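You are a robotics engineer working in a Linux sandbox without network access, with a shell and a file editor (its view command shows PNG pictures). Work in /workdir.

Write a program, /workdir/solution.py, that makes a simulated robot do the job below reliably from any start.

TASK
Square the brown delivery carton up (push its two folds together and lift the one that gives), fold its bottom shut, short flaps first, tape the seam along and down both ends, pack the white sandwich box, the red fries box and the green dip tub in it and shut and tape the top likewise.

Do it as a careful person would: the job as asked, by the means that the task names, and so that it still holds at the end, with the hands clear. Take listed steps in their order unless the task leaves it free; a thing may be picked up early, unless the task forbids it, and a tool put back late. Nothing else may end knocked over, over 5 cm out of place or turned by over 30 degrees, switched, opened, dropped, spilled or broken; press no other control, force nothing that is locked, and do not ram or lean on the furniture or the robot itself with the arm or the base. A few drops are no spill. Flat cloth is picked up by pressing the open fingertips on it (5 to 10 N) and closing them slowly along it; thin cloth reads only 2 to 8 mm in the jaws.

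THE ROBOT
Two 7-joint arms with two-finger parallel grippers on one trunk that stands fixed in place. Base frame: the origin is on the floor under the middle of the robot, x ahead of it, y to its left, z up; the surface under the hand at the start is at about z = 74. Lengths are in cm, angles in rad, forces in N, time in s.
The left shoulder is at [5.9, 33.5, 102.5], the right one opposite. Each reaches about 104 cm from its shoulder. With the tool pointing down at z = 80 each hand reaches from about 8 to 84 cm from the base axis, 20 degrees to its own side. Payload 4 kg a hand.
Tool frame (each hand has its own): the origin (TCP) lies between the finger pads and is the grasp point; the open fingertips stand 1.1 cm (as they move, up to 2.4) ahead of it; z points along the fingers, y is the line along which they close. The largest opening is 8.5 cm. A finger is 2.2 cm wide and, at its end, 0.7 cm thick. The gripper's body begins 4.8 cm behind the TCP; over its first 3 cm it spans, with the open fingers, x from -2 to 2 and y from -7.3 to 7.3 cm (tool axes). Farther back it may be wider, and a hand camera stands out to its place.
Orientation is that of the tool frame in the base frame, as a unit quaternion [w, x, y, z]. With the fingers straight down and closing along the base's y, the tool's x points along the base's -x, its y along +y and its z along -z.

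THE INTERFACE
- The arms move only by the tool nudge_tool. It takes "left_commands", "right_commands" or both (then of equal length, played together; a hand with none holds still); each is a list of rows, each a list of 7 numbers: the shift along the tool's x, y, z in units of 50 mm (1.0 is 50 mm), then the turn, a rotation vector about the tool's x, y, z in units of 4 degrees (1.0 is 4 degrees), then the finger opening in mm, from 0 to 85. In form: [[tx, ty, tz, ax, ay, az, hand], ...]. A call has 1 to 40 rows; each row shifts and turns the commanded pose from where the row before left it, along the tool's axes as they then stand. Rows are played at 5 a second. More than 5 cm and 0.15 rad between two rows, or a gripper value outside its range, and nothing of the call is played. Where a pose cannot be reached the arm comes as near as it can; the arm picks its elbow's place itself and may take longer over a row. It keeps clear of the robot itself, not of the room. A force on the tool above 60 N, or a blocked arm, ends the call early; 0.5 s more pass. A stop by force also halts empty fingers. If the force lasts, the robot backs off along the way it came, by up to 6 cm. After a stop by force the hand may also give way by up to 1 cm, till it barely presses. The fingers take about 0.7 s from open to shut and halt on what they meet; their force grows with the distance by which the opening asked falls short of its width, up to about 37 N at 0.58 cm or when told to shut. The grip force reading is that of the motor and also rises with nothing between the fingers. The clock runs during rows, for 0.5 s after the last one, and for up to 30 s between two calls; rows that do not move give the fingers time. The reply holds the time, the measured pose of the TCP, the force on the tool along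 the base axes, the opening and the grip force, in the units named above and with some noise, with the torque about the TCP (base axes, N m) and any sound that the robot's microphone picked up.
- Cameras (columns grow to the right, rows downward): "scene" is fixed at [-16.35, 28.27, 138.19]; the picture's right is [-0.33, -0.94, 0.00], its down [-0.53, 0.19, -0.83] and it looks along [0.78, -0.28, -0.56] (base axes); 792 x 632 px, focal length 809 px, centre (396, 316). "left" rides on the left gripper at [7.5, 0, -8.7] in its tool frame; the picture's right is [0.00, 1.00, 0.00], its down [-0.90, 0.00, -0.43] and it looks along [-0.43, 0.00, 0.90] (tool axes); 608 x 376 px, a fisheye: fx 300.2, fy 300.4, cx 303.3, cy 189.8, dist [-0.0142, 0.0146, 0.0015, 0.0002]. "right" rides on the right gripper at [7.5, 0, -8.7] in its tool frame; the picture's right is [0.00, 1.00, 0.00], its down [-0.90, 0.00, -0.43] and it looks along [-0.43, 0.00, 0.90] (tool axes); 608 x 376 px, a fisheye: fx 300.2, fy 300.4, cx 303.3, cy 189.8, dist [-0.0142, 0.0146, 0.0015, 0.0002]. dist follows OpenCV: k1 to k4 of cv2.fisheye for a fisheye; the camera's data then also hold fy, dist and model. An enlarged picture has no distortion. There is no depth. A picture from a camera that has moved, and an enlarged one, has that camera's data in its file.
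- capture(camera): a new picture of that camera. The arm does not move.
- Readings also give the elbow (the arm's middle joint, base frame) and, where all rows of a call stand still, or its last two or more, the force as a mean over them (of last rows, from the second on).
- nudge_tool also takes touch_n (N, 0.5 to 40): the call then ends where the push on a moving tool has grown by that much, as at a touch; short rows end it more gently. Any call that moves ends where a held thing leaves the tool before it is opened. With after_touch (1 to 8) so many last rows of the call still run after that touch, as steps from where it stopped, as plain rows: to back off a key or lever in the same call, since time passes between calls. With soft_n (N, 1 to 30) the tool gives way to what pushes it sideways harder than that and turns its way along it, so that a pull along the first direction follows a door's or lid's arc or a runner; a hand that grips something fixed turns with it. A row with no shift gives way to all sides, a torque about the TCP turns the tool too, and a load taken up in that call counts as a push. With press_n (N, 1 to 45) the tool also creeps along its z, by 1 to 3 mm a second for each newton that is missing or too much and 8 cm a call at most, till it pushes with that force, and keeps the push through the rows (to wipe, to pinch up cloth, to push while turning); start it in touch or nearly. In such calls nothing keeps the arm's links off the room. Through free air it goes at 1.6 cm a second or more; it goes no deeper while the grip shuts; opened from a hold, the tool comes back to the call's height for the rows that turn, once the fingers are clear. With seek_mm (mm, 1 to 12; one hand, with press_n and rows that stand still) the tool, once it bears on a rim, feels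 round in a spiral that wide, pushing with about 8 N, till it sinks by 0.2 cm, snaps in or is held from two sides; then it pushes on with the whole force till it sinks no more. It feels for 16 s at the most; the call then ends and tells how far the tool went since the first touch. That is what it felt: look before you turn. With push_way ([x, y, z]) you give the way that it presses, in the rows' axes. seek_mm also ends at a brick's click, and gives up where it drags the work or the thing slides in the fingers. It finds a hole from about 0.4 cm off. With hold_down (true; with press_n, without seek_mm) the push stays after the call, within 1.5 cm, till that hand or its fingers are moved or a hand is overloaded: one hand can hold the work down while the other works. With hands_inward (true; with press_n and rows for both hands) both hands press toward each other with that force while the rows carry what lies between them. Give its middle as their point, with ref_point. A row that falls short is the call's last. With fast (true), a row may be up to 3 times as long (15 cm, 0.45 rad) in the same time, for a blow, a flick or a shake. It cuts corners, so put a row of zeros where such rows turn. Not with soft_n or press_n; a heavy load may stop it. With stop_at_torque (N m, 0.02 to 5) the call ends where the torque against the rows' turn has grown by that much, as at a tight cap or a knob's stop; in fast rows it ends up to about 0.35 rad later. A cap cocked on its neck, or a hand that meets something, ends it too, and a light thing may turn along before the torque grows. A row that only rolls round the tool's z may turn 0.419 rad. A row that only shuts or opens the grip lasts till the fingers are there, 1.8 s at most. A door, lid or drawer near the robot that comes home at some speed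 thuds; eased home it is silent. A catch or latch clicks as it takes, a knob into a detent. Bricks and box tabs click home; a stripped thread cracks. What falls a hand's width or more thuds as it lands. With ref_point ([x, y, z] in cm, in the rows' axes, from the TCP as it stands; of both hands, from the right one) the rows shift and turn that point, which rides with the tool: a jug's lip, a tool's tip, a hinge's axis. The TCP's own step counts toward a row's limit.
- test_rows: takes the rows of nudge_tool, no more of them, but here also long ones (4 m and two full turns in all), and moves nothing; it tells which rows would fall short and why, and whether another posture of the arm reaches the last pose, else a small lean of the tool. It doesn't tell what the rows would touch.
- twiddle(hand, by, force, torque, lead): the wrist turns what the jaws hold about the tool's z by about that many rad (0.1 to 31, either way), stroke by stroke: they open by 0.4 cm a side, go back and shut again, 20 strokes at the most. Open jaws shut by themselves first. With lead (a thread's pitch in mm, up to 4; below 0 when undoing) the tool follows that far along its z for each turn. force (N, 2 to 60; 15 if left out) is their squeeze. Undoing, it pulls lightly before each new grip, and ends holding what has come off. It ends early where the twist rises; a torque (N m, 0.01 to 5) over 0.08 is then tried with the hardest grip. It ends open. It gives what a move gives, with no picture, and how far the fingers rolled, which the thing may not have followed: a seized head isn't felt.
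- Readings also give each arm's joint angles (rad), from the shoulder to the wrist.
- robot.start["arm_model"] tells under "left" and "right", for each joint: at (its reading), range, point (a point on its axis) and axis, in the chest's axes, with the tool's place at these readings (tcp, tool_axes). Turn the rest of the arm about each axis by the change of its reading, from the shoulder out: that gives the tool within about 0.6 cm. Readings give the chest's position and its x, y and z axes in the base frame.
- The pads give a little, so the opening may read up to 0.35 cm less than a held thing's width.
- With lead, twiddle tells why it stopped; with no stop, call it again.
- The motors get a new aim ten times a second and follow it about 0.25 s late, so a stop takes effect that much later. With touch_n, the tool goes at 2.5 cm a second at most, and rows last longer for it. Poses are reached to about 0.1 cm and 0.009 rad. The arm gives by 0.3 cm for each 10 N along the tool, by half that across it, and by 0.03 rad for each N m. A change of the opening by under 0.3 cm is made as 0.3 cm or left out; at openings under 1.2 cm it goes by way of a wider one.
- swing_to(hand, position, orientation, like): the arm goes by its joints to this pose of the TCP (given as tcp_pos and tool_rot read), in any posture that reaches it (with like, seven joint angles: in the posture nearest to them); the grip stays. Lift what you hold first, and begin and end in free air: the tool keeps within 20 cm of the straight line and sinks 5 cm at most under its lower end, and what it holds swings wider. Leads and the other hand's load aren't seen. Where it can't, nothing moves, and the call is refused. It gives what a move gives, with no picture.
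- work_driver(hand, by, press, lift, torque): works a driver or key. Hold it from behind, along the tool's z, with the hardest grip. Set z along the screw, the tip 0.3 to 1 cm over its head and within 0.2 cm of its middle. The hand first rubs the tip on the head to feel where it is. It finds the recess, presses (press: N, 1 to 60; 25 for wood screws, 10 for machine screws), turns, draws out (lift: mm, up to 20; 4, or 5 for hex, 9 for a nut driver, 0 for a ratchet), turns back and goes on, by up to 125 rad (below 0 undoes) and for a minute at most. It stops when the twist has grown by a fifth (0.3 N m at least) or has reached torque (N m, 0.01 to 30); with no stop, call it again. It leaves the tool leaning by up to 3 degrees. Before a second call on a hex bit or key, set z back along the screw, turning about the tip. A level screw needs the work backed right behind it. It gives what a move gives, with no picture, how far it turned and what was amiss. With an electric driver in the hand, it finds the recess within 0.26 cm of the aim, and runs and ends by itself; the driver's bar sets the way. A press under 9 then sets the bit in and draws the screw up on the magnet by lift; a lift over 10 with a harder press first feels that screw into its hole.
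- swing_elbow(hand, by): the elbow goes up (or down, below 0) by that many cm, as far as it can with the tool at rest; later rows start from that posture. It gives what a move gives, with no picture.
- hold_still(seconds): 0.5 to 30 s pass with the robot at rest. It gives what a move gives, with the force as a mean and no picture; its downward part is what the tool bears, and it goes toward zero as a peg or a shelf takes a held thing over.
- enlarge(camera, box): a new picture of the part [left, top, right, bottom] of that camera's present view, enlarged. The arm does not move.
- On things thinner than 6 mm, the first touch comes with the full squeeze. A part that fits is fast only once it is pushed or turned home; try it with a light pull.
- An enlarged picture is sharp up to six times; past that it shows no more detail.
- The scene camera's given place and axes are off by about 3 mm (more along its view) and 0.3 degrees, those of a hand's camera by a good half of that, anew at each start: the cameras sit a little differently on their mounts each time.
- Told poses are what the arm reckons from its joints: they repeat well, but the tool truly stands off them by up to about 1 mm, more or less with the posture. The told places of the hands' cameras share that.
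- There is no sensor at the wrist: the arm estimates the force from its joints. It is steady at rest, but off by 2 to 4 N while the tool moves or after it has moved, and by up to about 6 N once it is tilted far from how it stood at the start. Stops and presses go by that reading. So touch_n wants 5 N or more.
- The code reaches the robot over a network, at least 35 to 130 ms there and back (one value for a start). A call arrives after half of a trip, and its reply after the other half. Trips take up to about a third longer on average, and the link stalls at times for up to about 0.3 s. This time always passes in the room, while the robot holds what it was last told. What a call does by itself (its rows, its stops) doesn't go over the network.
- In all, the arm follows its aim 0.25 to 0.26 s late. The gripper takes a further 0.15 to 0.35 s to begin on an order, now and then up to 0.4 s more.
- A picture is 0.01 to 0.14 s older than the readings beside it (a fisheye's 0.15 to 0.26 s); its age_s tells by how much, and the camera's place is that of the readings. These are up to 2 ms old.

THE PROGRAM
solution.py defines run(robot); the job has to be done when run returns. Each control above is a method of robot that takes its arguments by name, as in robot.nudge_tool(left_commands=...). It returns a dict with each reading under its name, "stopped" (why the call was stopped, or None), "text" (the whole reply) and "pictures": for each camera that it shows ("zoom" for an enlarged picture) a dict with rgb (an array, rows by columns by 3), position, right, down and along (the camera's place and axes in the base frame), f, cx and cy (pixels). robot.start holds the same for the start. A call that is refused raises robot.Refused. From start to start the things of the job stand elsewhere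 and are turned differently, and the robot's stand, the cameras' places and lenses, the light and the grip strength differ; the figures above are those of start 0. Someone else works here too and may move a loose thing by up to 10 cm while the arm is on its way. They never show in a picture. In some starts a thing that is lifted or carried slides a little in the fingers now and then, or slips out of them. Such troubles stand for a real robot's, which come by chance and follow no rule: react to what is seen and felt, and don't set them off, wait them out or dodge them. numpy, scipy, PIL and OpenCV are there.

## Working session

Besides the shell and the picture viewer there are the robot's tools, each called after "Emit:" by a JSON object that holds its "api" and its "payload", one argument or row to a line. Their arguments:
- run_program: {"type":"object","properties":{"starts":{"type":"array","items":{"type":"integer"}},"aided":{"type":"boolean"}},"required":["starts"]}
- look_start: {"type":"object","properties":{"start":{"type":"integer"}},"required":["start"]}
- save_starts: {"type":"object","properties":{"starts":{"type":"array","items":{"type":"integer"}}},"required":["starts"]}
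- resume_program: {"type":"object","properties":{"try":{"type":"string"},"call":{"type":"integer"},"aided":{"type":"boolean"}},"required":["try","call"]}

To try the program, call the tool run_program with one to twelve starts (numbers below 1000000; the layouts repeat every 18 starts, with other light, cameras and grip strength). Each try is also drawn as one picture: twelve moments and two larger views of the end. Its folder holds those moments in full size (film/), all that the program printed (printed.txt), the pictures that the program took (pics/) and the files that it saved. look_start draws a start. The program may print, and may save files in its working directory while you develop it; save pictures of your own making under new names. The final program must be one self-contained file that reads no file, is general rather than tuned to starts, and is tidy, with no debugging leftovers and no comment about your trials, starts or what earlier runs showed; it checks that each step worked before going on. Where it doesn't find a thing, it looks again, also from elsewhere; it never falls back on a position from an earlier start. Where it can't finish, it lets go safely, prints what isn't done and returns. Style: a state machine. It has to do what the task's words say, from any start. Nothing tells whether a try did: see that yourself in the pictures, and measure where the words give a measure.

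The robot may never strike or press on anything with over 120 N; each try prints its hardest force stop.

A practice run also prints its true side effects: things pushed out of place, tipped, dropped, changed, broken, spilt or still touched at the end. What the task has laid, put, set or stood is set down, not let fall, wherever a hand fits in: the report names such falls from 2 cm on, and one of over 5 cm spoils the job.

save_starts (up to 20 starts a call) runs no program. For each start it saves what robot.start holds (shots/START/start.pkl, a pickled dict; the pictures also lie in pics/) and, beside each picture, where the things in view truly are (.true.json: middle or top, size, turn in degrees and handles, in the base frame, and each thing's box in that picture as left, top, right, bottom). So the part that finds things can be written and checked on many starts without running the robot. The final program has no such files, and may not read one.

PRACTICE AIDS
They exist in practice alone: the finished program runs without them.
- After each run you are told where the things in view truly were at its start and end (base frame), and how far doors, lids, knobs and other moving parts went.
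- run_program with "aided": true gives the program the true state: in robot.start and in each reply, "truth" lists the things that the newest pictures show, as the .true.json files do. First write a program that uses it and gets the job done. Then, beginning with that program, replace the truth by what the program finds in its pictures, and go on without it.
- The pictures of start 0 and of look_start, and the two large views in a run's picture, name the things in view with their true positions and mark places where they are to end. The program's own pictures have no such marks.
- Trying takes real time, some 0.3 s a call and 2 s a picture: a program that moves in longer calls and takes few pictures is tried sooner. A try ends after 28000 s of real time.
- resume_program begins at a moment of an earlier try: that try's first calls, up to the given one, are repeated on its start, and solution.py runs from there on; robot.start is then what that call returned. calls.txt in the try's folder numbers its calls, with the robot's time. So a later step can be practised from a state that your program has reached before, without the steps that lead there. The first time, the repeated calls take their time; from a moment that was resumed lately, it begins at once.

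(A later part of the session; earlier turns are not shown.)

```bash
cd /workdir && cat src/30_eyes.py; grep -n "def square" -A52 tmp/src_031/50_job.py; grep -n "def at_left_wall" -A28 tmp/src_031/40_poses.py; grep -n "def squaring_shift" -A14 tmp/src_031/40_poses.py
```

```text
# ------------------------------------------------------------------------------ models of the things
# A model maps a colour to the convex solids that show it; a solid is an array of points on its edges.

def prism(outline, depth, cuts=3):
    """The solid that a polygon sweeps along a vector."""
    ring = np.concatenate([np.linspace(a, b, cuts, endpoint=False) for a, b in zip(outline, np.roll(outline, -1, 0))])
    return np.concatenate([ring, ring + depth])


def block(length, width, low, high, middle=(0, 0)):
    corners = [vec(middle[0] + i * length / 2, middle[1] + j * width / 2, low) for i, j in ((1, 1), (-1, 1), (-1, -1), (1, -1))]
    return prism(np.array(corners), (high - low) * Z)


def drum(*rims):
    """A round solid from pairs of radius and height."""
    return np.array([vec(r * c, r * s, z) for r, z in rims for c, s in map(cos_sin, range(0, 360, 15))])


@lru_cache(None)
def carton_model(shape):
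    c, s = cos_sin(shape.shear)
    top = vec(17 * c, 0, 0.4 + 17 * s)
    folds = [vec(-12.2, 0, -8.7), vec(12.2, 0, -8.7), vec(12.2, 0, -8.7) + top, vec(-12.2, 0, -8.7) + top]
    near, far = (shape.near, shape.far) if shape.turns == BOTTOM_UP else (shape.far, shape.near)
    upper = (near, shape.short, far, shape.short)
    ends = {-1: upper if shape.turns <= BOTTOM_UP else (90,) * 4, 1: upper if shape.turns == UPRIGHT else (0,) * 4}
    panels = []
    for index, (a, b) in enumerate(zip(folds, folds[1:] + folds[:1])):
        along = unit(b - a)
        inward = np.cross(along, Y)
        rim = HALF_WALL * Y
        panels.append(prism(np.array([a - rim, b - rim, b + rim, a + rim]) - 0.2 * inward, 0.4 * inward, 6))
        for end, angles in ends.items():
            c, s = cos_sin(angles[index])
            reach, normal = FLAP * (c * end * Y + s * inward), c * inward - s * end * Y
            p, q = a + end * rim + 0.5 * along, b + end * rim - 0.5 * along
            panels.append(prism(np.array([p, q, q + reach, p + reach]) - 0.2 * normal, 0.4 * normal, 6))
    stance = Pose(MIDDLE[shape.turns] * Z, rot(X, -90 * shape.turns))
    return {'brown': [stance.point(panel) for panel in panels]}


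MODELS = {GUN: {'red': [block(13, 2.2, -1.4, 1.4, (-12.5, -2.8))], 'hub': [drum((3.6, 2.5))],
                'warm': [drum((5.4, -2.4), (5.4, 2.4))]},
          SANDWICH: {'print': [np.vstack([block(12.8, 5.0, 4.3, 4.3), block(9, 5.4, 2.4, 2.6)])]},
          FRIES: {'red': [block(10.5, 5.4, 0, 4.0)]},
          TUB: {'green': [drum((2.1, 0), (2.6, 3.4), (2.6, 3.8))]}}
# The tape gun on its face, from the handle's end: its white back plate hides most of the roll.
FACE_DOWN = {'red': [block(9, 2.2, -1.9, 0.9, (2, 0))], 'warm': [block(5.6, 2.4, 2.4, 2.4, (16.5, -6.3))],
             'bare': [block(11, 4.5, 2.9, 2.9, (14, -1))]}


# ------------------------------------------------------------------------------------------ seeing

def square(size):
    return np.ones((size, size), np.uint8)


def filled(mask, gap=3):
    """The convex hulls of a mask's patches, taken across small gaps."""
    mask = cv2.morphologyEx(mask.astype(np.uint8), cv2.MORPH_CLOSE, square(gap))
    for outline in cv2.findContours(mask, cv2.RETR_EXTERNAL, cv2.CHAIN_APPROX_SIMPLE)[0]:
        cv2.fillConvexPoly(mask, cv2.convexHull(outline), 1)
    return mask > 0


def colour_maps(rgb, scale):
    """For each of the things' colours a map, 1 where it shows and -1 where not; scale is in pixels a cm."""
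    image = cv2.GaussianBlur(rgb.astype(np.float32), (0, 0), 0.8)
    high, low = image.max(2), image.min(2)
    grey = (high - low < 0.24 * high) & (high > 70) & (high < 245)
    cast = np.median(image[grey] / image[grey].mean(1, keepdims=True), 0) if grey.sum() > 2000 else np.ones(3)
    burnt = np.clip((image - 240) / 12, 0, 1).max(2, keepdims=True)
    r, g, b = np.moveaxis(np.log((image + 6) / (cast + burnt * (1 - cast))), 2, 0)
    redness, yellowness = r - g, g - b
    brown = (yellowness > np.where(g > np.log(252), 0.07, 0.17)) & (redness > -0.04) & (redness < 1.1 * yellowness + 0.05)
    red = (redness > 0.3) & (redness > 2 * yellowness)
    green = (redness < -0.15) & (yellowness > 0.12)
    pinkness = (redness - 0.8 * excess(yellowness)).astype(np.float32)
    paper = cv2.dilate(low, square(7)) > 0.5 * np.percentile(low, 85)
    paper &= cv2.dilate(cv2.morphologyEx(filled(red).astype(np.uint8), cv2.MORPH_OPEN, square(int(2 * scale))), square(9)) == 0
    ink = cv2.morphologyEx(excess(pinkness), cv2.MORPH_TOPHAT, square(9)) * paper * high
    strokes = (ink > 5) & (cv2.blur(ink, (int(scale),) * 2) > 1.8)
    masks = {'brown': brown, 'warm': brown | red, 'bare': ~(brown | red), 'red': filled(red), 'hub': filled(red),
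             'green': filled(green), 'print': filled(strokes, int(1.3 * scale) | 1)}
    return {colour: mask.astype(np.float32) * 2 - 1 for colour, mask in masks.items()}


class View:
    """A picture without lens distortion, and for each colour a map: 1 seen, -1 not there, 0 hidden."""

    def __init__(self, picture, arms):
        axes = np.column_stack([picture['right'], picture['down'], picture['along']])
        self.camera = Pose(np.array(picture['position'], float), axes)
        self.rgb, self.f = np.ascontiguousarray(picture['rgb']), picture['f']
        self.centre, self.weight = np.array([picture['cx'], picture['cy']]) - 0.5, 0.4
        masks = colour_maps(self.rgb, np.clip(0.8 * self.f * max(-axes[2, 2], 0.6) / max(self.camera.p[2] - TABLE - 5, 1), 5, 16))
        if picture.get('model') == 'fisheye':
            lens = np.array([[self.f, 0, self.centre[0]], [0, picture['fy'], self.centre[1]], [0, 0, 1]])
            self.f, self.centre, self.weight = 260, np.array([400.0, 240.0]), 1.0
            plain = np.array([[260, 0, 400], [0, 260, 240], [0, 0, 1.0]])
            maps = cv2.fisheye.initUndistortRectifyMap(lens, np.array(picture['dist'], float), np.eye(3), plain, (800, 480), cv2.CV_32FC1)
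            self.rgb = cv2.remap(self.rgb, *maps, cv2.INTER_LINEAR)
            masks = {colour: cv2.remap(mask, *maps, cv2.INTER_LINEAR) for colour, mask in masks.items()}
        self.size = self.rgb.shape[:2]
        self.robot = self._balls(np.vstack([arms.balls(hand) for hand in HANDS]))
        held = self._balls(np.vstack([placed(arms.load(hand), arms.pose(hand)) for hand in HANDS]))
        self.maps = {colour: np.where(held | self.robot & (mask < 0), 0, mask) for colour, mask in masks.items()}

    def project(self, points):
        """Pixels and depths."""
        local = self.camera.local(points)
        return self.centre + self.f * local[..., :2] / np.maximum(local[..., 2:], 0.1), local[..., 2]

    def sample(self, image, points):
        pixels = self.project(points)[0].astype(np.float32)
        values = cv2.remap(image, pixels.reshape(-1, *pixels.shape[-2:]), None, cv2.INTER_LINEAR)
        return values.reshape(pixels.shape[:-1] + image.shape[2:])

    def outline(self, solids, pose):
        mask = np.zeros(self.size, np.uint8)
        for solid in solids:
            pixels, depth = self.project(pose.point(solid))
            if np.count_nonzero(depth > 1.5) > 2:
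                cv2.fillConvexPoly(mask, cv2.convexHull((16 * pixels[depth > 1.5]).astype(np.int32)), 1, shift=4)
        return mask

    def score(self, model, pose):
        return self.weight * sum(cv2.sumElems(cv2.copyTo(self.maps[colour], self.outline(solids, pose)))[0]
                                 for colour, solids in model.items())

    def _balls(self, balls):
        mask = np.zeros(self.size, np.uint8)
        shell = np.array([unit(vec(*p)) for p in product((-1, 0, 1), repeat=3) if any(p)])
        for centre, radius in zip(balls[:, :3], balls[:, 3]):
            if self.camera.local(centre)[2] > 2 * radius or np.linalg.norm(centre - self.camera.p) > 16:
                mask |= self.outline([1.08 * radius * shell], Pose(centre, np.eye(3)))
        return mask > 0


def refine(views, model, pose, step=2.0, finest=0.06):
    """Slide and turn a model on the table till it covers the most of its colours."""
    def score(trial):
        return sum(view.score(model, trial) for view in views)

    radius = max(np.hypot(solid[:, 0], solid[:, 1]).max() for solids in model.values() for solid in solids)
    moves = sorted((m for m in product((-1, 0, 1), repeat=3) if 0 < np.abs(m).sum() < 3), key=lambda m: np.abs(m).sum())
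    start, best = pose, score(pose)
    for _ in range(200):
        for x, y, turn in moves:
            trial = pose @ Pose(vec(x, y, 0) * step, rot(Z, 80 * turn * step / radius))
            value = score(trial)
            if value > best and np.linalg.norm(trial.p - start.p) < 12:
                best, pose = value, trial
                break
        else:
            step /= 2
            if step < finest:
                break
    return pose, best


def agreement(views, model, pose):
    """Share of the model's outline that has its colours, share of the rim round it that has not, pixels seen."""
    totals = np.zeros((len(model), 4))
    for view, (index, (colour, solids)) in product(views, enumerate(model.items())):
        inner, evidence = view.outline(solids, pose), view.maps[colour]
        rim = cv2.dilate(inner, square(15)) > cv2.dilate(inner, square(7))
        totals[index] += [view.weight * np.count_nonzero(sign * evidence[part] > 0.1) for part in (inner > 0, rim) for sign in (1, -1)]
    hits, misses, spilt, clear = totals.T
    return (hits / (hits + misses + 1)).min(), clear[0] / (spilt[0] + clear[0] + 1), hits[0]


def search(views, model, middle, radius, yaws, spacing, keep=6):
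    """The best few places on a grid round the middle, judged by points inside the model."""
    span = np.arange(-radius, radius + 0.01, spacing)
    grid = middle + np.stack(np.meshgrid(span, span, [0.0]), -1)[:, :, 0]
    rng = np.random.default_rng(0)
    points = {colour: np.concatenate([rng.dirichlet(np.full(len(solid), 2 / len(solid)), 36 // len(solids) + 1) @ solid for solid in solids])
              for colour, solids in model.items()}
    colour, inner = next(iter(points.items()))
    near = np.max([view.sample(view.maps[colour], grid + inner[:, 2].mean() * Z) for view in views], 0)
    places = grid[cv2.dilate(near, square(5)) > 0][:30000]
    if not len(places):
        return []
    scores = np.array([sum(view.sample(view.maps[colour], places[:, None] + inner @ rot(Z, yaw).T).sum(1)
                           for view in views for colour, inner in points.items()) for yaw in yaws])
    found = []
    while len(found) < keep and np.isfinite(scores.max()):
        turn, index = np.unravel_index(scores.argmax(), scores.shape)
        found.append(Pose(places[index], rot(Z, yaws[turn])))
        scores[:, np.linalg.norm(places - places[index], axis=1) < 5] = -np.inf
    return found


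def best_fit(views, model, starts):
    """The fit from any of the starting places that the pictures bear out best."""
    def merit(pose):
        inner, rim, pixels = agreement(views, model, pose)
        return (inner + rim) * min(1, pixels / 150) + 0.03 * np.log(pixels + 1)

    pose = max((refine(views, model, start, 1.0, 0.3)[0] for start in starts), key=merit)
    return refine(views, model, pose, 0.4)[0]


class Eyes:
    """Finds the things in the three cameras' pictures."""

    def __init__(self, robot, arms):
        self.robot, self.arms = robot, arms
        self.views, self.taken = {}, None

    def look(self):
        """The views of the moment. A camera behind the tape gun shows nothing else."""
        if self.taken is not self.arms.reading:
            self.views, self.taken = {}, self.arms.reading
        cameras = [name for name in ('scene', *HANDS) if self.arms.carrying.get(name) != GUN]
        for name in cameras:
            if name not in self.views:
                self.views[name] = View(self.robot.capture(camera=name)['pictures'][name], self.arms)
        return [self.views[name] for name in cameras]

    def find(self, model, middle, radius, yaws, spacing, guess=None):
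        """Where a model fits in all pictures or at least in one, or None; a guess that fits well saves the search."""
        views = self.look()
        if guess:
            pose = best_fit(views, model, [guess])
            inner, rim, pixels = agreement(views, model, pose)
            if inner > 0.85 and rim > 0.8 and pixels > 1000:
                return pose
        starts = search(views, model, middle, radius, yaws, spacing) + [guess] * bool(guess)
        if starts:
            pose = best_fit(views, model, starts)
            for witnesses in (views, *([view] for view in views)):
                inner, rim, pixels = agreement(witnesses, model, pose)
                if inner > 0.68 and rim > 0.65 and pixels > 150:
                    return pose
        return None

    def survey(self):
        """All the things that are in view."""
        middle, found = vec(65, -10, TABLE), {}
        found[CARTON] = self.find(carton_model(Shape(LYING, FLAT)), middle, 45, np.arange(-150, 10, 10), 2.5)
        found[GUN] = self.find(MODELS[GUN], middle + GUN_HEIGHT * Z, 70, np.arange(-80, 120, 10), 1.2)
        found[FRIES] = self.find(MODELS[FRIES], middle + BOARD * Z, 70, np.arange(0, 180, 20), 1.2)
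        if found[FRIES]:
            found[TUB] = self.find(MODELS[TUB], found[FRIES].p, 20, [0], 1.2)
            found[SANDWICH] = self.find(MODELS[SANDWICH], found[FRIES].p, 16, np.arange(0, 180, 20), 1.2)
        return {name: pose for name, pose in found.items() if pose}

    def table_edge(self, flat):
        """The table's near edge, as a pose whose y leads onto the table."""
        views = self.look()
        brightness = [np.log(cv2.GaussianBlur(view.rgb.max(2).astype(np.float32), (0, 0), 1) + 8) for view in views]
        depths = np.arange(-32, -9, 0.25)
        strip = np.stack(np.meshgrid(np.arange(-40.0, 40), depths, [0.0]), -1)[:, :, 0]
        options = []
        for turn in range(-24, 25):
            frame, steps = flat @ Pose(0 * X, rot(Z, turn)), 0
            for view, image in zip(views, brightness):
                seen = np.abs(view.sample(view.maps['brown'], frame.point(strip))) > 0.99
                values = view.sample(image, frame.point(strip))
                steps = steps + (np.clip(values[6:] - values[:-6], -0.4, 0.6) * seen[6:] * seen[:-6]).sum(1)
            steps = np.convolve(steps, np.ones(5), 'same')
            options.append((steps.max(), frame @ Pose(depths[steps.argmax() + 3] * Y, np.eye(3))))
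        return max(options, key=lambda option: option[0])[1]

    def carton(self, guess, shape):
        return self.find(carton_model(shape), guess.p, 14, guess.yaw + np.arange(-30, 31, 10), 2.0, guess)

    def likeliest(self, box, shapes):
        views = self.look()
        fits = {shape: refine(views, carton_model(shape), box, 2.0, 0.1) for shape in shapes}
        shape = max(shapes, key=lambda shape: fits[shape][1])
        return shape, fits[shape][0]

    def taped(self, box, deck):
        """Whether a strip that is more orange than the card runs along the seam and down both ends."""
        stations = [(-HALF_LENGTH, -3), (-HALF_LENGTH, -1.5), *((x, 0) for x in range(-10, 11, 4)), (HALF_LENGTH, -1.5), (HALF_LENGTH, -3)]
        points = np.array([[vec(x, y, deck + z) for y in (-1.2, 1.2, -4.5, 4.5)] for x, z in stations])
        seen = np.zeros(len(stations), bool)
        for view, side in zip(self.look()[1:], (-1, 1)):
            image = np.log(cv2.GaussianBlur(view.rgb.astype(np.float32), (0, 0), 2) + 6)
            colours = view.sample(image, box.point(points))
            excess_red = colours[..., :1] - colours[..., 1:]
            contrast = excess_red[:, :2].mean(1) - excess_red[:, 2:].mean(1)
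            seen |= (side * points[:, 0, 0] > -HALF_LENGTH) & (contrast > (0.04, 0.1)).any(1)
        return seen.all()

    def gun(self, guess):
        return self.find(MODELS[GUN], guess.p, 30, np.arange(0, 360, 10), 1.0, guess._replace(R=rot(Z, guess.yaw)))

    def overturned_gun(self, guess):
        seen = self.find(FACE_DOWN, guess.p, 40, np.arange(0, 360, 10), 1.0)
        return seen and seen @ Pose(0 * X, rot(X, 180)) @ Pose(-GUN_END, np.eye(3))

    def food(self, name, guess):
        if name != TUB:
            return self.find(MODELS[name], guess.p, 22, guess.yaw + np.arange(-90, 90, 15), 1.0, guess)
        seen = self.find(MODELS[TUB], guess.p, 22, [0], 1.0, guess)
        return seen and seen._replace(R=guess.R)
199:    def square(self):
200-        """Push the folds together, lift the right one, and work the creases till the walls stay square."""
201-        arms = self.arms
202-        self.looks_like(*(Shape(LYING, shear) for shear in (FLAT, 15, 30, 45, 60, 75, 90)))
203-        start = self.shape.shear
204-        if crowded(self.box, self.food):
205-            return self.make_room
206-
207-        def plan(flat):
208-            shift = self.bench.squaring_shift(flat) * excess(1 - start / 60)
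209-            return shift, *fold_posture(flat), least_tilt(flat, lambda tilt: at_right_wall(80, tilt).moved(vec(shift + 1, 0, 2)), REACH)
210-
211-        def folds(angle, gap=0.0):
212-            c, s = cos_sin(angle)
213-            slid = shift * np.clip((angle - 25) / 65, 0, 1)
214-            push = np.interp(angle, [FLAT, 15, 30, 50, 90], [0.6, 1.2, 0.9, 0.3, 0])
215-            return (at_fold(-1, slid - 11.8 - gap, np.interp(angle, [FLAT, 40, 90], [0.42, 0.45, 0.9]),
216-                            np.interp(angle, [FLAT, 15, 40, 90], [12, 14, 16, 32])),
217-                    at_fold(1, slid + 12 + 17 * c - push + 1.3 * gap, 0.32 + 17 * s,
218-                            np.interp(angle, [15, 90], [lean, 16]), np.interp(angle, [30, 90], [tilt, wall_tilt])))
219-
220-        shift, lean, tilt, wall_tilt = plan(self.box)
221-        left, right = folds(start, 1.5)
222-        self.find_carton(left=[left.moved(10 * Z), left, at_left_wall(135).moved(shift * X)],
223-                         right=[right.moved(10 * Z), right, folds(90)[1]])
224-        shift, lean, tilt, wall_tilt = plan(self.box)
225-        left, right = folds(start, 1.5)
226-        self.lead(step=2, hold=1, left=[left.moved(2.5 * Z), left], right=[right.moved(2.5 * Z), right])
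227-        left, right = folds(start)
228-        self.lead(step=0.3, left=left, right=right)
229-        for angles in ((15, 20), (25, 30), (35, 40), (45, 50), range(55, 91, 5)):
230-            way = [folds(angle) for angle in angles if angle > start]
231-            if way:
232-                self.lead(step=0.7, left=[pair[0] for pair in way], right=[pair[1] for pair in way])
233-                if arms.squeeze(self.box) > 32:
234-                    raise Trouble('the folds do not give')
235-        self.box, self.shape = self.box.moved(shift * self.box.R[:, 0]), Shape(LYING)
236-        self.lead(step=0.6, right=[at_right_wall(90, wall_tilt).moved(vec(1, 0, z)) for z in (1.5, 0)])
237-        angles = range(90, 136, 5)
238-        self.lead(step=0.8, left=[at_left_wall(a) for a in angles], right=[at_right_wall(a, wall_tilt) for a in angles])
239-        arms.wait(10)
240-        self.lead(step=1, right=[at_right_wall(angle, wall_tilt) for angle in range(130, 79, -10)])
241-        self.lead(step=1.5, right=[at_right_wall(80, wall_tilt).moved(vec(1, 0, z)) for z in (0, 3)])
242-        self.watch()
243-        if not self.looks_like(*(Shape(LYING, shear) for shear in (90, 60, 30, FLAT))):
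244-            raise Trouble('the carton does not stay square')
245-        self.work = self.bench.work_place(BOTTOM_UP, self.food)
246-        return self.turn
247-
248-    # ------------------------------------------------------------------------------------- turning
249-
250-    def turn(self):
251-        """Give the carton a quarter turn away from the robot, on its way to the work place."""
24:def at_left_wall(angle):
25-    """A fingertip low on the left wall of the lying carton, whose walls stand at the angle."""
26-    c, s = cos_sin(angle)
27-    return at_fold(-1, -12 + 4 * c - 0.4 * s, 0.4 + 4 * s + 0.4 * c, np.interp(angle, [90, 135], [45, 70]))
28-
29-
30-def at_right_wall(angle, tilt):
31-    c, s = cos_sin(angle)
32-    return at_fold(1, 12 + 15.2 * c + 0.4 * s, 0.4 + 15.2 * s - 0.4 * c, 16, tilt)
33-
34-
35-def least_tilt(box, pose, reach=REACH - 3):
36-    """The least tilt toward the robot with which the right arm reaches a pose."""
37-    return next((tilt for tilt in range(25, 60, 5) if stretch('right', box @ pose(tilt)) < reach), 60)
38-
39-
40-def turner(middle, roll, gap):
41-    """Both left fingertips on the left wall, the hand rolled toward the robot about the carton's length."""
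42-    c, s = cos_sin(55)
43-    inward = rot(X, roll) @ -Z
44-    axes = aimed(c * X + s * inward, -X)
45-    return Pose(middle - (HALF_LENGTH + gap) * X - axes @ vec(-1.1, 0, 1.87), axes, 60)
46-
47-
48-def pivot(middle, tilt, gap):
49-    """One right fingertip's corner on the right wall, for the carton to turn about."""
50-    axes = rot(X, tilt) @ rot(Y, 28) @ aimed(-Z, X) @ rot(Z, 12)
51-    return pushing(axes, middle + (HALF_LENGTH + gap) * X, -X)
52-
200:    def squaring_shift(self, flat):
201-        """How far the flat has to go to the right for the left hand to keep off the board."""
202-        hand = np.array([vec(x, y, 0) for x in range(-26, -11, 2) for y in (-9, -4, 2)])
203-        for shift in range(0, 10):
204-            if self.off_board(flat.point(hand + shift * X)).min() > 0:
205-                return shift
206-        return 10
207-
208-    def work_place(self, turns, food, with_spot=False):
209-        """Where the carton stands best for both arms."""
210-        x, y, yaw = (a.ravel() for a in np.meshgrid(np.arange(40., 80), np.arange(-40., 15), np.arange(-110., -20, 3)))
211-        c, s = cos_sin(yaw)
212-
213-        def at(p):
214-            return np.stack([x + c * p[0] - s * p[1], y + s * p[0] + c * p[1], np.full_like(x, TABLE + p[2])], -1)
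```

```bash
cd /workdir && cat dev/ed.py && cat build.sh dry.sh rl.sh && cat dev/hook.py && cat dev/dry.py
```

```text
def edit(f,*pairs):
    f='/workdir/'+f; s=open(f).read()
    for a,b in pairs:
        assert s.count(a)>=1,(f,a)
        s=s.replace(a,b)
    open(f,'w').write(s)
def between(f,a,b,new):
    f='/workdir/'+f; s=open(f).read(); i=s.index(a); j=s.index(b,i) if b else len(s)
    open(f,'w').write(s[:i]+new+s[j:])
#!/bin/bash
# build.sh            -> final solution.py
# build.sh stub|log [extra.py] [025_start4:123 ...] [stop=inspect,pack] -> with dev hook (resumable at these state entries)
cd /workdir
python3 - "$@" <<'P'
import sys,glob,json,pickle
a=sys.argv[1:]
parts=[open(f).read().rstrip('\n') for f in sorted(glob.glob('src/*.py'))]
s='\n\n\n'.join(parts)+'\n'
if a:
    am=pickle.load(open('shots/0/start.pkl','rb'))['arm_model']; res={}
    for x in a[1:]:
        if ':' in x:
            run,n=x.split(':'); T={l.split()[0]:float(l.split()[1]) for l in open(f'runs/{run}/calls.txt') if l[0].isdigit()}
            res[T[n]]=json.load(open(f'runs/{run}/states.json'))[n]
    stop=[y for x in a if x.startswith('stop=') for y in x[5:].split(',')]
    s+=f"STUB={a[0]=='stub'}\nRESUME={res}\nSTOP_AT={stop}\nARM_MODEL={am}\n"+open('dev/hook.py').read()
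    for f in a[1:]:
        if f.endswith('.py'): s+=open(f).read()
open('solution.py','w').write(s); compile(s,'solution.py','exec'); print(len(s.splitlines()),'lines')
P
#!/bin/bash
cd /workdir; cat src/*.py > tmp/t_dry$$.py; echo 'import os' >> tmp/t_dry$$.py; cat dev/v0.py dev/dry.py >> tmp/t_dry$$.py; OMP_NUM_THREADS=1 python3 tmp/t_dry$$.py "$@"; rm tmp/t_dry$$.py
#!/bin/bash
# rl.sh RUN_startN fromCall toCall : compact log by call numbers
awk -v a=$2 -v b=$3 '/^\[/{n=substr($1,2)+0} n>=a&&n<=b' runs/$1/log.txt | sed -E "${Q:+s/XXXX//;#}s/ q\([^)]*\)//g; s/ like\([^)]*\)//; s/close_in:[0-9]*<//; s/ e\(-?0\.[01] -?0\.[01] -?0\.[01]\)//g; s/ w8\.5[0-9]\/0//g; s/ p\([^)]*\)( e\([^)]*\))?( F[^)]*\) ROL)/\1\2/; s/ M\([^)]*\)//; s/'hardest press[^']*'//; s/ \[\]//; s/heard: //; s/ t90//; s/hand out of reach, approached as far as the arm can/OOR/; ${F:+s/XXXX//;#}s/=>.* d\(/ d(/" | cut -c1-${W:-200}

# ======================================================================================== dev hook
import json, pickle, sys, time, traceback
np.set_printoptions(precision=2, suppress=True, linewidth=200)
LOGF = open('log.txt', 'w')
def log(*a):
    print(*a, file=LOGF); LOGF.flush()
_print = print
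def f3(v, n=1): return '(' + ' '.join(f'{x:.{n}f}' for x in v) + ')'
TN = {SANDWICH: 'white sandwich box', FRIES: 'red fries box', TUB: 'green dip tub', GUN: 'red tape gun'}

class Tap:
    """wraps the robot: logs each call, keeps the truth"""
    def __init__(s, robot):
        s.r = robot; s.start = robot.start; s.Refused = robot.Refused; s.truth = {}; s.n = 0; s.job = None; s.fresh = set(); s.inhand = {}; s.seen = {}
        s.take(robot.start); s.last = robot.start
    def take(s, r):
        if 'left_tcp_pos' in r: s.fresh = set()
        for t in r.get('truth', []) or []:
            k = t['name'].replace('brown delivery carton', 'C'); s.truth[k] = t; s.fresh.add(k)
        if 'left_tcp_pos' in r: s.last = r
    def where(s):
        f = sys._getframe(2); out = []
        while f:
            if isinstance(f.f_locals.get('self'), (Job, Roller)) and f.f_code.co_name not in ('lead', 'go', 'run', '<lambda>', 'state', '__init__'):
                out.append(f'{f.f_code.co_name}:{f.f_lineno - JOB0}')
            f = f.f_back
        return '<'.join(out[:2])
    def brief(s):
        o = ''
        for k, t in s.truth.items():
            if 'now' in t and abs(t['now']) > 1.5 and 'back wall' not in k and 'right wall' not in k:
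                if 'bottom' in k and s.job and s.job.shape.turns > 1 and abs(t['now'] - 90) < 2: continue
                o += f" {''.join(w[0] if w != 'back' else 'K' for w in k.split()[1:])}={t['now']:.0f}"
        tb = true_box(s)
        if tb and s.job and s.job.box:
            o += f" d{f3(s.job.box.local(tb.p)[:2])} {wrap(tb.yaw - s.job.box.yaw):.0f} t{s.truth['C'].get('tilt')}"
        if s.job:
            for h, thing in s.job.arms.carrying.items():
                if thing and TN[thing] in s.fresh:
                    w, x, y, z = s.last[h + '_tool_rot']; P = Pose(np.array(s.last[h + '_tcp_pos']), Rotation.from_quat([x, y, z, w]).as_matrix())
                    o += f" in{f3(P.local(np.array(s.truth[TN[thing]]['centre'])))}"
        return o
    def slide(s):
        for n, k in TN.items():
            if k in s.fresh and s.job:
                c = np.array(s.truth[k]['centre']); was = s.seen.get(k)
                if was is None or np.linalg.norm(c - was) > .6:
                    s.seen[k] = c
                    if was is not None and n not in s.job.arms.carrying.values(): log(f"   MOVED {n} {f3(was)} -> {f3(c)} yaw {s.truth[k]['yaw']} tilt {s.truth[k]['tilt']}")
        for h, thing in s.job.arms.carrying.items() if s.job else ():
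            if not thing: s.inhand.pop(h, None)
            elif TN[thing] in s.fresh:
                w, x, y, z = s.last[h + '_tool_rot']; P = Pose(np.array(s.last[h + '_tcp_pos']), Rotation.from_quat([x, y, z, w]).as_matrix())
                now = P.local(np.array(s.truth[TN[thing]]['centre'])); was = s.inhand.get(h)
                if was is None or np.linalg.norm(now - was) > .4:
                    s.inhand[h] = now
                    if was is not None: log(f'   SLIDE {thing} {f3(was)} -> {f3(now)}')
                    if STUB: record(s.job.eyes, 'hand', {h: s.capture(camera=h)['pictures'][h]}, name=thing, inhand=now)
    def __getattr__(s, name):
        def call(**kw):
            s.n += 1
            try: r = getattr(s.r, name)(**kw)
            except s.Refused as e:
                log(f'[{s.n}] {s.where()} REFUSED {name} {e}'); s.n -= 1; raise
            s.take(r)
            if name in ('capture', 'enlarge', 'test_rows'): return r
            o = f"[{s.n}] {r['time_s']:.0f}s {s.where()}" + ('' if name == 'nudge_tool' else ' ' + name)
            B = s.job.box if s.job and s.job.box else Pose(vec(0, 0, 0), np.eye(3))
            for h in HANDS:
                if h + '_commands' in kw or kw.get('hand') == h:
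                    p = np.array(r[h + '_tcp_pos']); aim = s.job.arms.aim[h]
                    o += f" |{h[0]} p{f3(B.local(p))} e{f3((p - aim.p) @ B.R)} F{f3(np.array(r[h + '_ft_force']) @ B.R, 0)}"
                    if s.job.arms.carrying[h] == GUN and s.where().split(':')[0] in ('land', 'roll', 'lift', 'cut_tape', 'tape', ''):
                        w, x, y, z = r[h + '_tool_rot']; G = Pose(p, Rotation.from_quat([x, y, z, w]).as_matrix()) @ s.job.arms.held[h].inverse()
                        o += f" ROL{f3(B.local(G.point(ROLLER)) - s.job.deck * Z, 2)} M{f3(np.array(r[h + '_moment']) @ B.R, 2)}"
                    if r[h + '_width'] > .05: o += f" w{r[h + '_width']:.2f}/{r[h + '_finger_force']:.0f}"
                    o += ' q' + f3(r[h + '_joint angles'])
                    if kw.get('like'): o += ' like' + f3(np.array(r[h + '_joint angles']) - kw['like'])
            if r.get('stopped'): o += ' STOP ' + str(r['stopped'])[:150]
            extra = [l[:150] for l in r['text'].split('\n') if not l.startswith(('time_s', 'left_', 'right_', 'chest', 'left joints', 'right joints', 'stop'))]
            b = s.brief()
            log(o + (' ' + str(extra) if extra else '') + (' =>' + b if b != getattr(s, 'lastb', None) else '')); s.lastb = b
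            s.slide()
            return r
        return call

def true_box(tap):
    t = tap.truth
    if 'C' not in t: return None
    c = t['C']
    if 'C left wall' in t and 'C right wall' in t and t['C left wall']['now'] > 70 and c['tilt'] > 20:
        l, r = np.array(t['C left wall']['centre']), np.array(t['C right wall']['centre'])
        yaw = heading(r - l); 
        if c['tilt'] > 80 and c['tilt'] < 100 and abs(wrap(c['yaw'] - yaw, 180)) < 8: yaw += wrap(c['yaw'] - yaw, 180)
        return Pose.on_table(*((l + r) / 2)[:2], yaw)
    return Pose.on_table(*c['centre'][:2], c['yaw'])
def true_shape(tap):
    t = tap.truth; c = t['C']
    lw = t['C left wall']['now'] if 'C left wall' in t else 2
    z = c['centre'][2] - TABLE
    turns = LYING if z < 2.5 else UPRIGHT if z < 8 else BOTTOM_UP if z < 15.5 else ON_ITS_SIDE
    end = 'bottom' if turns == BOTTOM_UP else 'top'
    g = lambda n: t.get(f'C {n} {end} flap', {}).get('now', 0)
    near, far = ('front', 'back') if turns == BOTTOM_UP else ('back', 'front')
    return Shape(turns, lw, min(g('left'), g('right')), g(near), g(far))
def true_thing(tap, name):
    t = tap.truth.get(TN[name])
    if not t: return None
    if name == GUN:
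        return Pose.on_table(*t['centre'][:2], t['yaw'], GUN_HEIGHT) @ Pose(0 * X, rot(X, 180 * (t['tilt'] > 90))) @ Pose(vec(3.65, .9, 0), np.eye(3))
    return Pose.on_table(*t['centre'][:2], t['yaw'], t['foot_top_z'][0] - TABLE)

RECORDS = []
def record(eyes, kind, pics, **kw):
    tap = eyes.robot; out = {}
    for cam, p in pics.items():
        out[cam] = {k: v for k, v in p.items() if k != 'rgb'}
        out[cam]['png'] = cv2.imencode('.png', np.ascontiguousarray(p['rgb']), [cv2.IMWRITE_PNG_COMPRESSION, 1])[1]
    plain = lambda v: ('Pose', v.p, v.R) if isinstance(v, Pose) else ('Shape', *v) if isinstance(v, Shape) else [plain(x) for x in v] if isinstance(v, (list, tuple)) else v
    rec = dict(kind=kind, n=tap.n, where=tap.where(), pics=out, truth=dict(tap.truth), fresh=set(tap.fresh), carrying=dict(eyes.arms.carrying), held=plain([eyes.arms.held[h] for h in HANDS]),
               reading={k: v for k, v in tap.last.items() if k not in ('pictures', 'truth')}, **{k: plain(v) for k, v in kw.items()})
    pickle.dump(rec, open(f'look_{tap.n:04d}_{kind}.pkl', 'wb'))

RealEyes = Eyes
_best_fit = best_fit; AG = []
def best_fit(*a):
    r = _best_fit(*a); AG.append(agreement(a[0], a[1], r)); return r
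class CamTap:
    def __init__(s, tap): s.tap = tap; s.pics = {}
    def capture(s, camera):
        r = s.tap.capture(camera=camera); s.pics[camera] = r['pictures'][camera]; return r
    def __getattr__(s, n): return getattr(s.tap, n)
class TruthEyes(RealEyes):
    """real vision, checked against the truth; with STUB the truth is used"""
    def __init__(s, robot, arms):
        RealEyes.__init__(s, CamTap(robot), arms)
    def both(s, kind, real, truth, period=360, **kw):
        AG.clear(); t0 = time.process_time()
        try: seen = real()
        except Exception:
            if not STUB: raise
            log(traceback.format_exc()); seen = None
        record(s, kind, {c: s.robot.pics[c] for c in s.views}, **kw)
        t = truth() if s.robot.truth else None
        o = f'   see {kind} {kw.get("name", "")}'
        if isinstance(seen, Pose): o += f' {f3(seen.p[:2])} {seen.yaw:.0f}' + (f' err{f3(t.local(seen.p)[:2])} {wrap(seen.yaw - t.yaw, period):.1f}' if t else '')
        else: o += f' {tuple(seen) if isinstance(seen, Shape) else seen}' + (' WRONG ' + str(t) if t and seen != t else '')
        log(o, f3(AG[-1], 2) if AG else '', f'{time.process_time() - t0:.1f}s')
        return t if STUB and t else seen
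    def survey(s):
        out = RealEyes.survey(s); record(s, 'survey', s.robot.pics)
        log('   survey', {k: (f3(v.p[:2]), round(v.yaw)) for k, v in out.items()})
        if STUB:
            out.update({n: true_thing(s.robot, n) for n in SIZE}); out[CARTON] = true_box(s.robot)
            out.setdefault(GUN, Pose.on_table(95, -25, 45, 3))
        return out
    def carton(s, guess, shape):
        return s.both('carton', lambda: RealEyes.carton(s, guess, shape), lambda: true_box(s.robot), guess=guess, shape=shape)
    def likeliest(s, box, shapes):
        def truth():
            t = true_shape(s.robot)
            return min(shapes, key=lambda x: 1000 * abs(x.turns - t.turns) + sum(abs(a - b) for a, b in zip(x[1:], t[1:])))
        got = []
        def real():
            got.extend(RealEyes.likeliest(s, box, shapes)); return got[0]
        shape = s.both('likeliest', real, truth, guess=box, shapes=list(shapes))
        return shape, true_box(s.robot) if STUB else got[1]
    def taped(s, box, deck):
        return s.both('taped', lambda: RealEyes.taped(s, box, deck), lambda: True, guess=box, deck=deck)
    def gun(s, guess):
        r = s.both('gun', lambda: RealEyes.gun(s, guess), lambda: true_thing(s.robot, GUN) if TN[GUN] in s.robot.fresh else None, guess=guess)
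        return r if r and face_up(r) else None
    def overturned_gun(s, guess):
        r = s.both('down', lambda: RealEyes.overturned_gun(s, guess), lambda: true_thing(s.robot, GUN) if TN[GUN] in s.robot.fresh else None, guess=guess)
        return r if r and not face_up(r) else None
    def food(s, name, guess):
        def truth():
            g = true_thing(s.robot, name)
            return g._replace(R=guess.R) if name == TUB else g @ Pose(0 * X, rot(Z, 180)) if abs(wrap(g.yaw - guess.yaw)) > 90 else g
        r = s.both('food', lambda: RealEyes.food(s, name, guess), truth, 180, guess=guess, name=name)
        for n in SIZE if s.robot.truth and 'locate' in s.robot.where() else ():
            t = s.robot.truth.get(TN[n]); b = true_box(s.robot)
            if t and TN[n] in s.robot.fresh: log('   inside', n, f3(b.local(np.array(t['centre']))), f"{wrap(t['yaw'] - b.yaw, 180):.0f}", t['tilt'])
        return r

def enc(v):
    if isinstance(v, Pose): return {'~P': [v.p.tolist(), v.R.tolist(), None if v.grip is None else float(v.grip)]}
    if isinstance(v, Shape): return {'~S': [float(x) if isinstance(x, float) else int(x) for x in v]}
    if isinstance(v, Bench): return {'~B': enc(vars(v))}
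    if isinstance(v, set): return {'~s': list(v)}
    if isinstance(v, dict): return {k: enc(x) for k, x in v.items()}
    if isinstance(v, np.generic): return v.item()
    return v
def dec(v):
    if not isinstance(v, dict): return v
    if '~P' in v: return Pose(np.array(v['~P'][0]), np.array(v['~P'][1]), v['~P'][2])
    if '~S' in v: return Shape(*v['~S'])
    if '~s' in v: return set(v['~s'])
    if '~B' in v:
        b = Bench.__new__(Bench); vars(b).update(dec(v['~B'])); return b
    return {k: dec(x) for k, x in v.items()}
STATES = {}
def logged(job, tap, name):
    real = getattr(Job, name)
    def state(self):
        if sys._getframe(1).f_code.co_name == 'run':
            STATES[tap.n] = dict(state=name, job=enc({k: v for k, v in vars(job).items() if k not in ('robot', 'arms', 'eyes', 'setbacks')}),
                                 arms=enc({k: getattr(job.arms, k) for k in ('aim', 'carrying', 'held')}), truth=tap.truth.copy())
            json.dump(STATES, open('states.json', 'w')); log(f'>> {name} at call {tap.n}')
            if name in STOP_AT: return None
        return real(self)
    state.__name__ = name
    setattr(Job, name, state)
def resume(job, tap, robot):
    st = RESUME[min(RESUME, key=lambda t: abs(t - robot.start['time_s']))]
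    tap.truth = {**st['truth'], **tap.truth}
    vars(job).update(dec(st['job'])); vars(job.arms).update(dec(st['arms']))
    if not hasattr(job.bench, 'gun'): job.bench.gun = job.gun_home or job.gun
    if 'experiment' in globals(): return experiment(job, tap)
    job.run(getattr(job, st['state']))

JOB0 = Roller.__init__.__code__.co_firstlineno - 6
def run(robot):
    global print, Eyes
    tap = Tap(robot)
    def print(*a, **k):
        _print(*a, **k)
        if not k: log('!!', *a)
    Eyes = TruthEyes
    if 'arm_model' not in robot.start: tap.start = {**tap.hold_still(seconds=0.5), 'arm_model': ARM_MODEL}
    job = Job(tap); tap.job = job
    try:
        for name in ('square', 'turn', 'fold_short', 'fold_long', 'fetch_gun', 'tape', 'return_gun', 'inspect', 'pack', 'finish', 'make_room', 'locate_gun', 'turn_gun', 'overturn_gun', 'locate_food'): logged(job, tap, name)
        if RESUME: resume(job, tap, robot)
        else: job.run(job.survey)
    except Exception:
        log(traceback.format_exc()); raise
# kinematic dry run of the whole job on the known layouts
import traceback
GUNS={0:(92,-28,33),1:(70,-66,18),2:(100,-32,48),3:(96,-36,40),4:(94,-37,45),5:(96,-38,30),6:(92,-31,46),7:(71,-64,-17),8:(91,-35,53),9:(67,-66,12),10:(95,-37,45),11:(95,-34,22),12:(66,-58,-1),13:(95,-37,39),14:(71,-63,-1),15:(77,-58,-1),16:(95,-37,41),17:(99,-36,55)}
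E=json.load(open('dev/edges.json')); V=os.environ.get('V')
def stack():
    f=sys._getframe(1); out=[]
    while f:
        if isinstance(f.f_locals.get('self'),Job) and f.f_code.co_name not in ('lead','go','run','<lambda>','close_in','find_carton'): out.append(f.f_code.co_name)
        f=f.f_back
    return out
class Fake:
    class Refused(Exception): pass
    def __init__(s,st):
        s.link={h:Linkage(st,h) for h in HANDS}; s.q={h:np.array(st[h+'_joint angles'],float) for h in HANDS}
        s.cmd={h:s.link[h].poses(s.q[h][None])[0] for h in HANDS}; s.grip=dict.fromkeys(HANDS,85); s.t=0; s.notes=[]; s.swings=0; s.ts=0; s.job=None
        s.start={**st,**s.reply()}; s.worst={}
    def reply(s,text=''):
        r={'text':text+'\nheard: rip snap','stopped':None,'time_s':s.t}; st=stack()
        for h in HANDS:
            p,R,P,_=s.link[h].forward(s.q[h][None]); x,y,z,w=Rotation.from_matrix(R[0]).as_quat(); wd=s.grip[h]/10
            if 'fold_long' in st and h=='left': wd=max(wd,.45)
            if ('pick' in st or s.job and s.job.arms.carrying[h]) and wd<7: wd+=.4
            if h=='right' and s.job and ('take_handle' in st or 'fetch_gun' in st or s.job.arms.carrying[h]==GUN): wd=max(wd,2.2)
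            r.update({h+'_tcp_pos':p[0],h+'_tool_rot':[w,x,y,z],h+'_joint angles':s.q[h],h+'_elbow':P[0,3],h+'_width':wd,h+'_finger_force':20,h+'_ft_force':[0,0,0]})
        return r
    def note(s,key,v):
        s.worst[key]=max(s.worst.get(key,-9),v)
    def nudge_tool(s,touch_n=None,**c):
        n=len(next(iter(c.values()))); s.t+=.6; where='<'.join(stack()[:2])
        for k in range(n):
            s.t+=.2; text=''
            for key,rows in c.items():
                h=key[:-9]; row=np.array(rows[k]); assert np.linalg.norm(row[:3])<=1 and np.radians(4)*np.linalg.norm(row[3:6])<=.15 and 0<=row[6]<=85,row
                s.cmd[h]=s.cmd[h]@Pose(5*row[:3],Rotation.from_rotvec(np.radians(4)*row[3:6]).as_matrix()); s.grip[h]=row[6]
                q,m=s.link[h].approach(s.q[h][None],s.cmd[h],5); s.q[h]=q[0]; d,a=s.link[h].poses(q)[0].gap(s.cmd[h])
                if not 'travel' in [f.name for f in traceback.extract_stack()]:
                    s.note((where,h[0],'lim'),(np.abs(q[0])-s.link[h].ends+.25).max()); s.note((where,h[0],'sing'),.2-abs(q[0][5]))
                if d>.4 or a>2:
                    text+=f'{h} hand out of reach, approached: row {k+1} (\n'; s.cmd[h]=s.link[h].poses(q)[0]; s.notes.append(f'short {where} {h[0]} {d:.1f} {a:.0f} q{q[0].round(1)}')
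            if os.environ.get('Q') and re.search(os.environ['Q'],where) and 'right_commands' in c and k%3==0: print('     ',where,k,s.q['right'].round(1),s.job.box.local(s.cmd['right'].p).round(0))
            if text: break
        return s.reply(text)
    def swing_to(s,hand,position,orientation,like):
        w,x,y,z=orientation; g=Pose(np.array(position),Rotation.from_quat([x,y,z,w]).as_matrix())
        q,m=s.link[hand].approach(np.array([like]),g,20); dt=1+2.8*np.abs(q[0]-s.q[hand]).max(); s.t+=dt; s.ts+=dt; s.swings+=1
        s.q[hand]=q[0]; s.cmd[hand]=s.link[hand].poses(q)[0]
        if V: print('     swing',hand,q[0].round(1),f'{dt:.0f}s')
        return s.reply()
    def hold_still(s,seconds): s.t+=seconds; return s.reply()
class Eyes:
    def __init__(s,robot,arms): s.r=robot
    def survey(s):
        l=L[str(START)]; f={n:Pose.on_table(*l[TN[n]]['centre'][:2],l[TN[n]]['yaw'],BOARD*(n!=CARTON)) for n in (CARTON,*SIZE)}
        f[GUN]=Pose.on_table(*GUNS[START],3); return f
    def table_edge(s,flat):
        a,d=E[str(START)]; R=rot(Z,a); return Pose(R[:,1]*d+TABLE*Z,R)
    def carton(s,g,shape): return g.moved(3*g.R[:,0]) if 'make_room' in stack() and s.r.job.box.local(s.r.job.arms.aim['left'].p)[0]>-10 and g.gap(s.r.job.bench.flat)[0]<1 else g
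    def likeliest(s,box,shapes): return shapes[0],box
    def gun(s,g): return g
    def food(s,n,g): return g
    def __getattr__(s,n): return lambda *a:True
Arms.spread=lambda s,b:1
_up=upending
def upending(l,u,room):
    w=_up(l,u,room)
    if stack()[0]=='tape':
        b=placed(thing_balls(GUN), gun_grip().inverse()); j=room.__self__
        print(' up',j.box.local(w[4].p).round(0),'%.1f'%min((room(placed(b,p)[:,:3])-b[:,3]).min() for p in w),end='')
    return w
Roller.load=lambda s:9
Arms.lag=lambda s,h:(lambda j:j.box.R[:,0]*.37*max(0,13.6-(j.box.inverse()@s.aim[h]@s.held[h].inverse()).point(ROLLER)[0])+.35*Z)(s.robot.job)
_travel=Arms.travel; _arc=Arms._arc; _risk=Arms._risk; RISKS=[]
def risk(s,h,p):
    r=_risk(s,h,p); RISKS.append(r); return r
Arms._risk=risk
_swing=Arms._swing; _move=Arms.move
def swing(s,h,q,g):
    if s.carrying[h]: s.robot.notes.append(f'LADEN SWING {stack()[:2]} {h} {s.carrying[h]} {s.joints(h).round(1)} -> {q.round(1)}')
    RISKS.clear(); _swing(s,h,q,g); s.robot.note(('<'.join(stack()[:2]),h[0],'swingrisk'),min(RISKS)-1.5)
Arms._swing=swing
def travel(s,**w):
    where='<'.join(stack()[:2]); start=dict(s.aim); n=s.robot.swings
    rk={h:_risk(s,h,_arc(s,h,listed(w[h])[0])) for h in w}
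    _travel(s,**w)
    for h in w:
        way=listed(w[h]); st=s.linkage[h].strain(s.joints(h)[None],s._dense(h,way[0],way))[0]
        s.robot.note((where,h[0],'strain'),st-1.5)
        if s.robot.swings==n: s.robot.note((where,h[0],'risk'),rk[h]-1.5)
        if V: print(f'  {where} {h[0]} q{s.joints(h).round(1)} strain {st:.1f} risk {rk[h]:.1f}')
Arms.travel=travel
for START in map(int,sys.argv[1:] or range(18)):
    t0=time.time(); r=Fake(pickle.load(open(f'shots/{START}/start.pkl','rb'))); j=r.job=Job(r); print('==',START,end=' '); j.run(j.survey)
    print(f'  {r.t:.0f}s swings {r.swings} {r.ts:.0f}s cpu {time.time()-t0:.0f}', '; '.join(f'{a} {h} {k} {v:.1f}' for (a,h,k),v in r.worst.items() if v>.05))
    for n in r.notes[:5]: print('    ',n)
```

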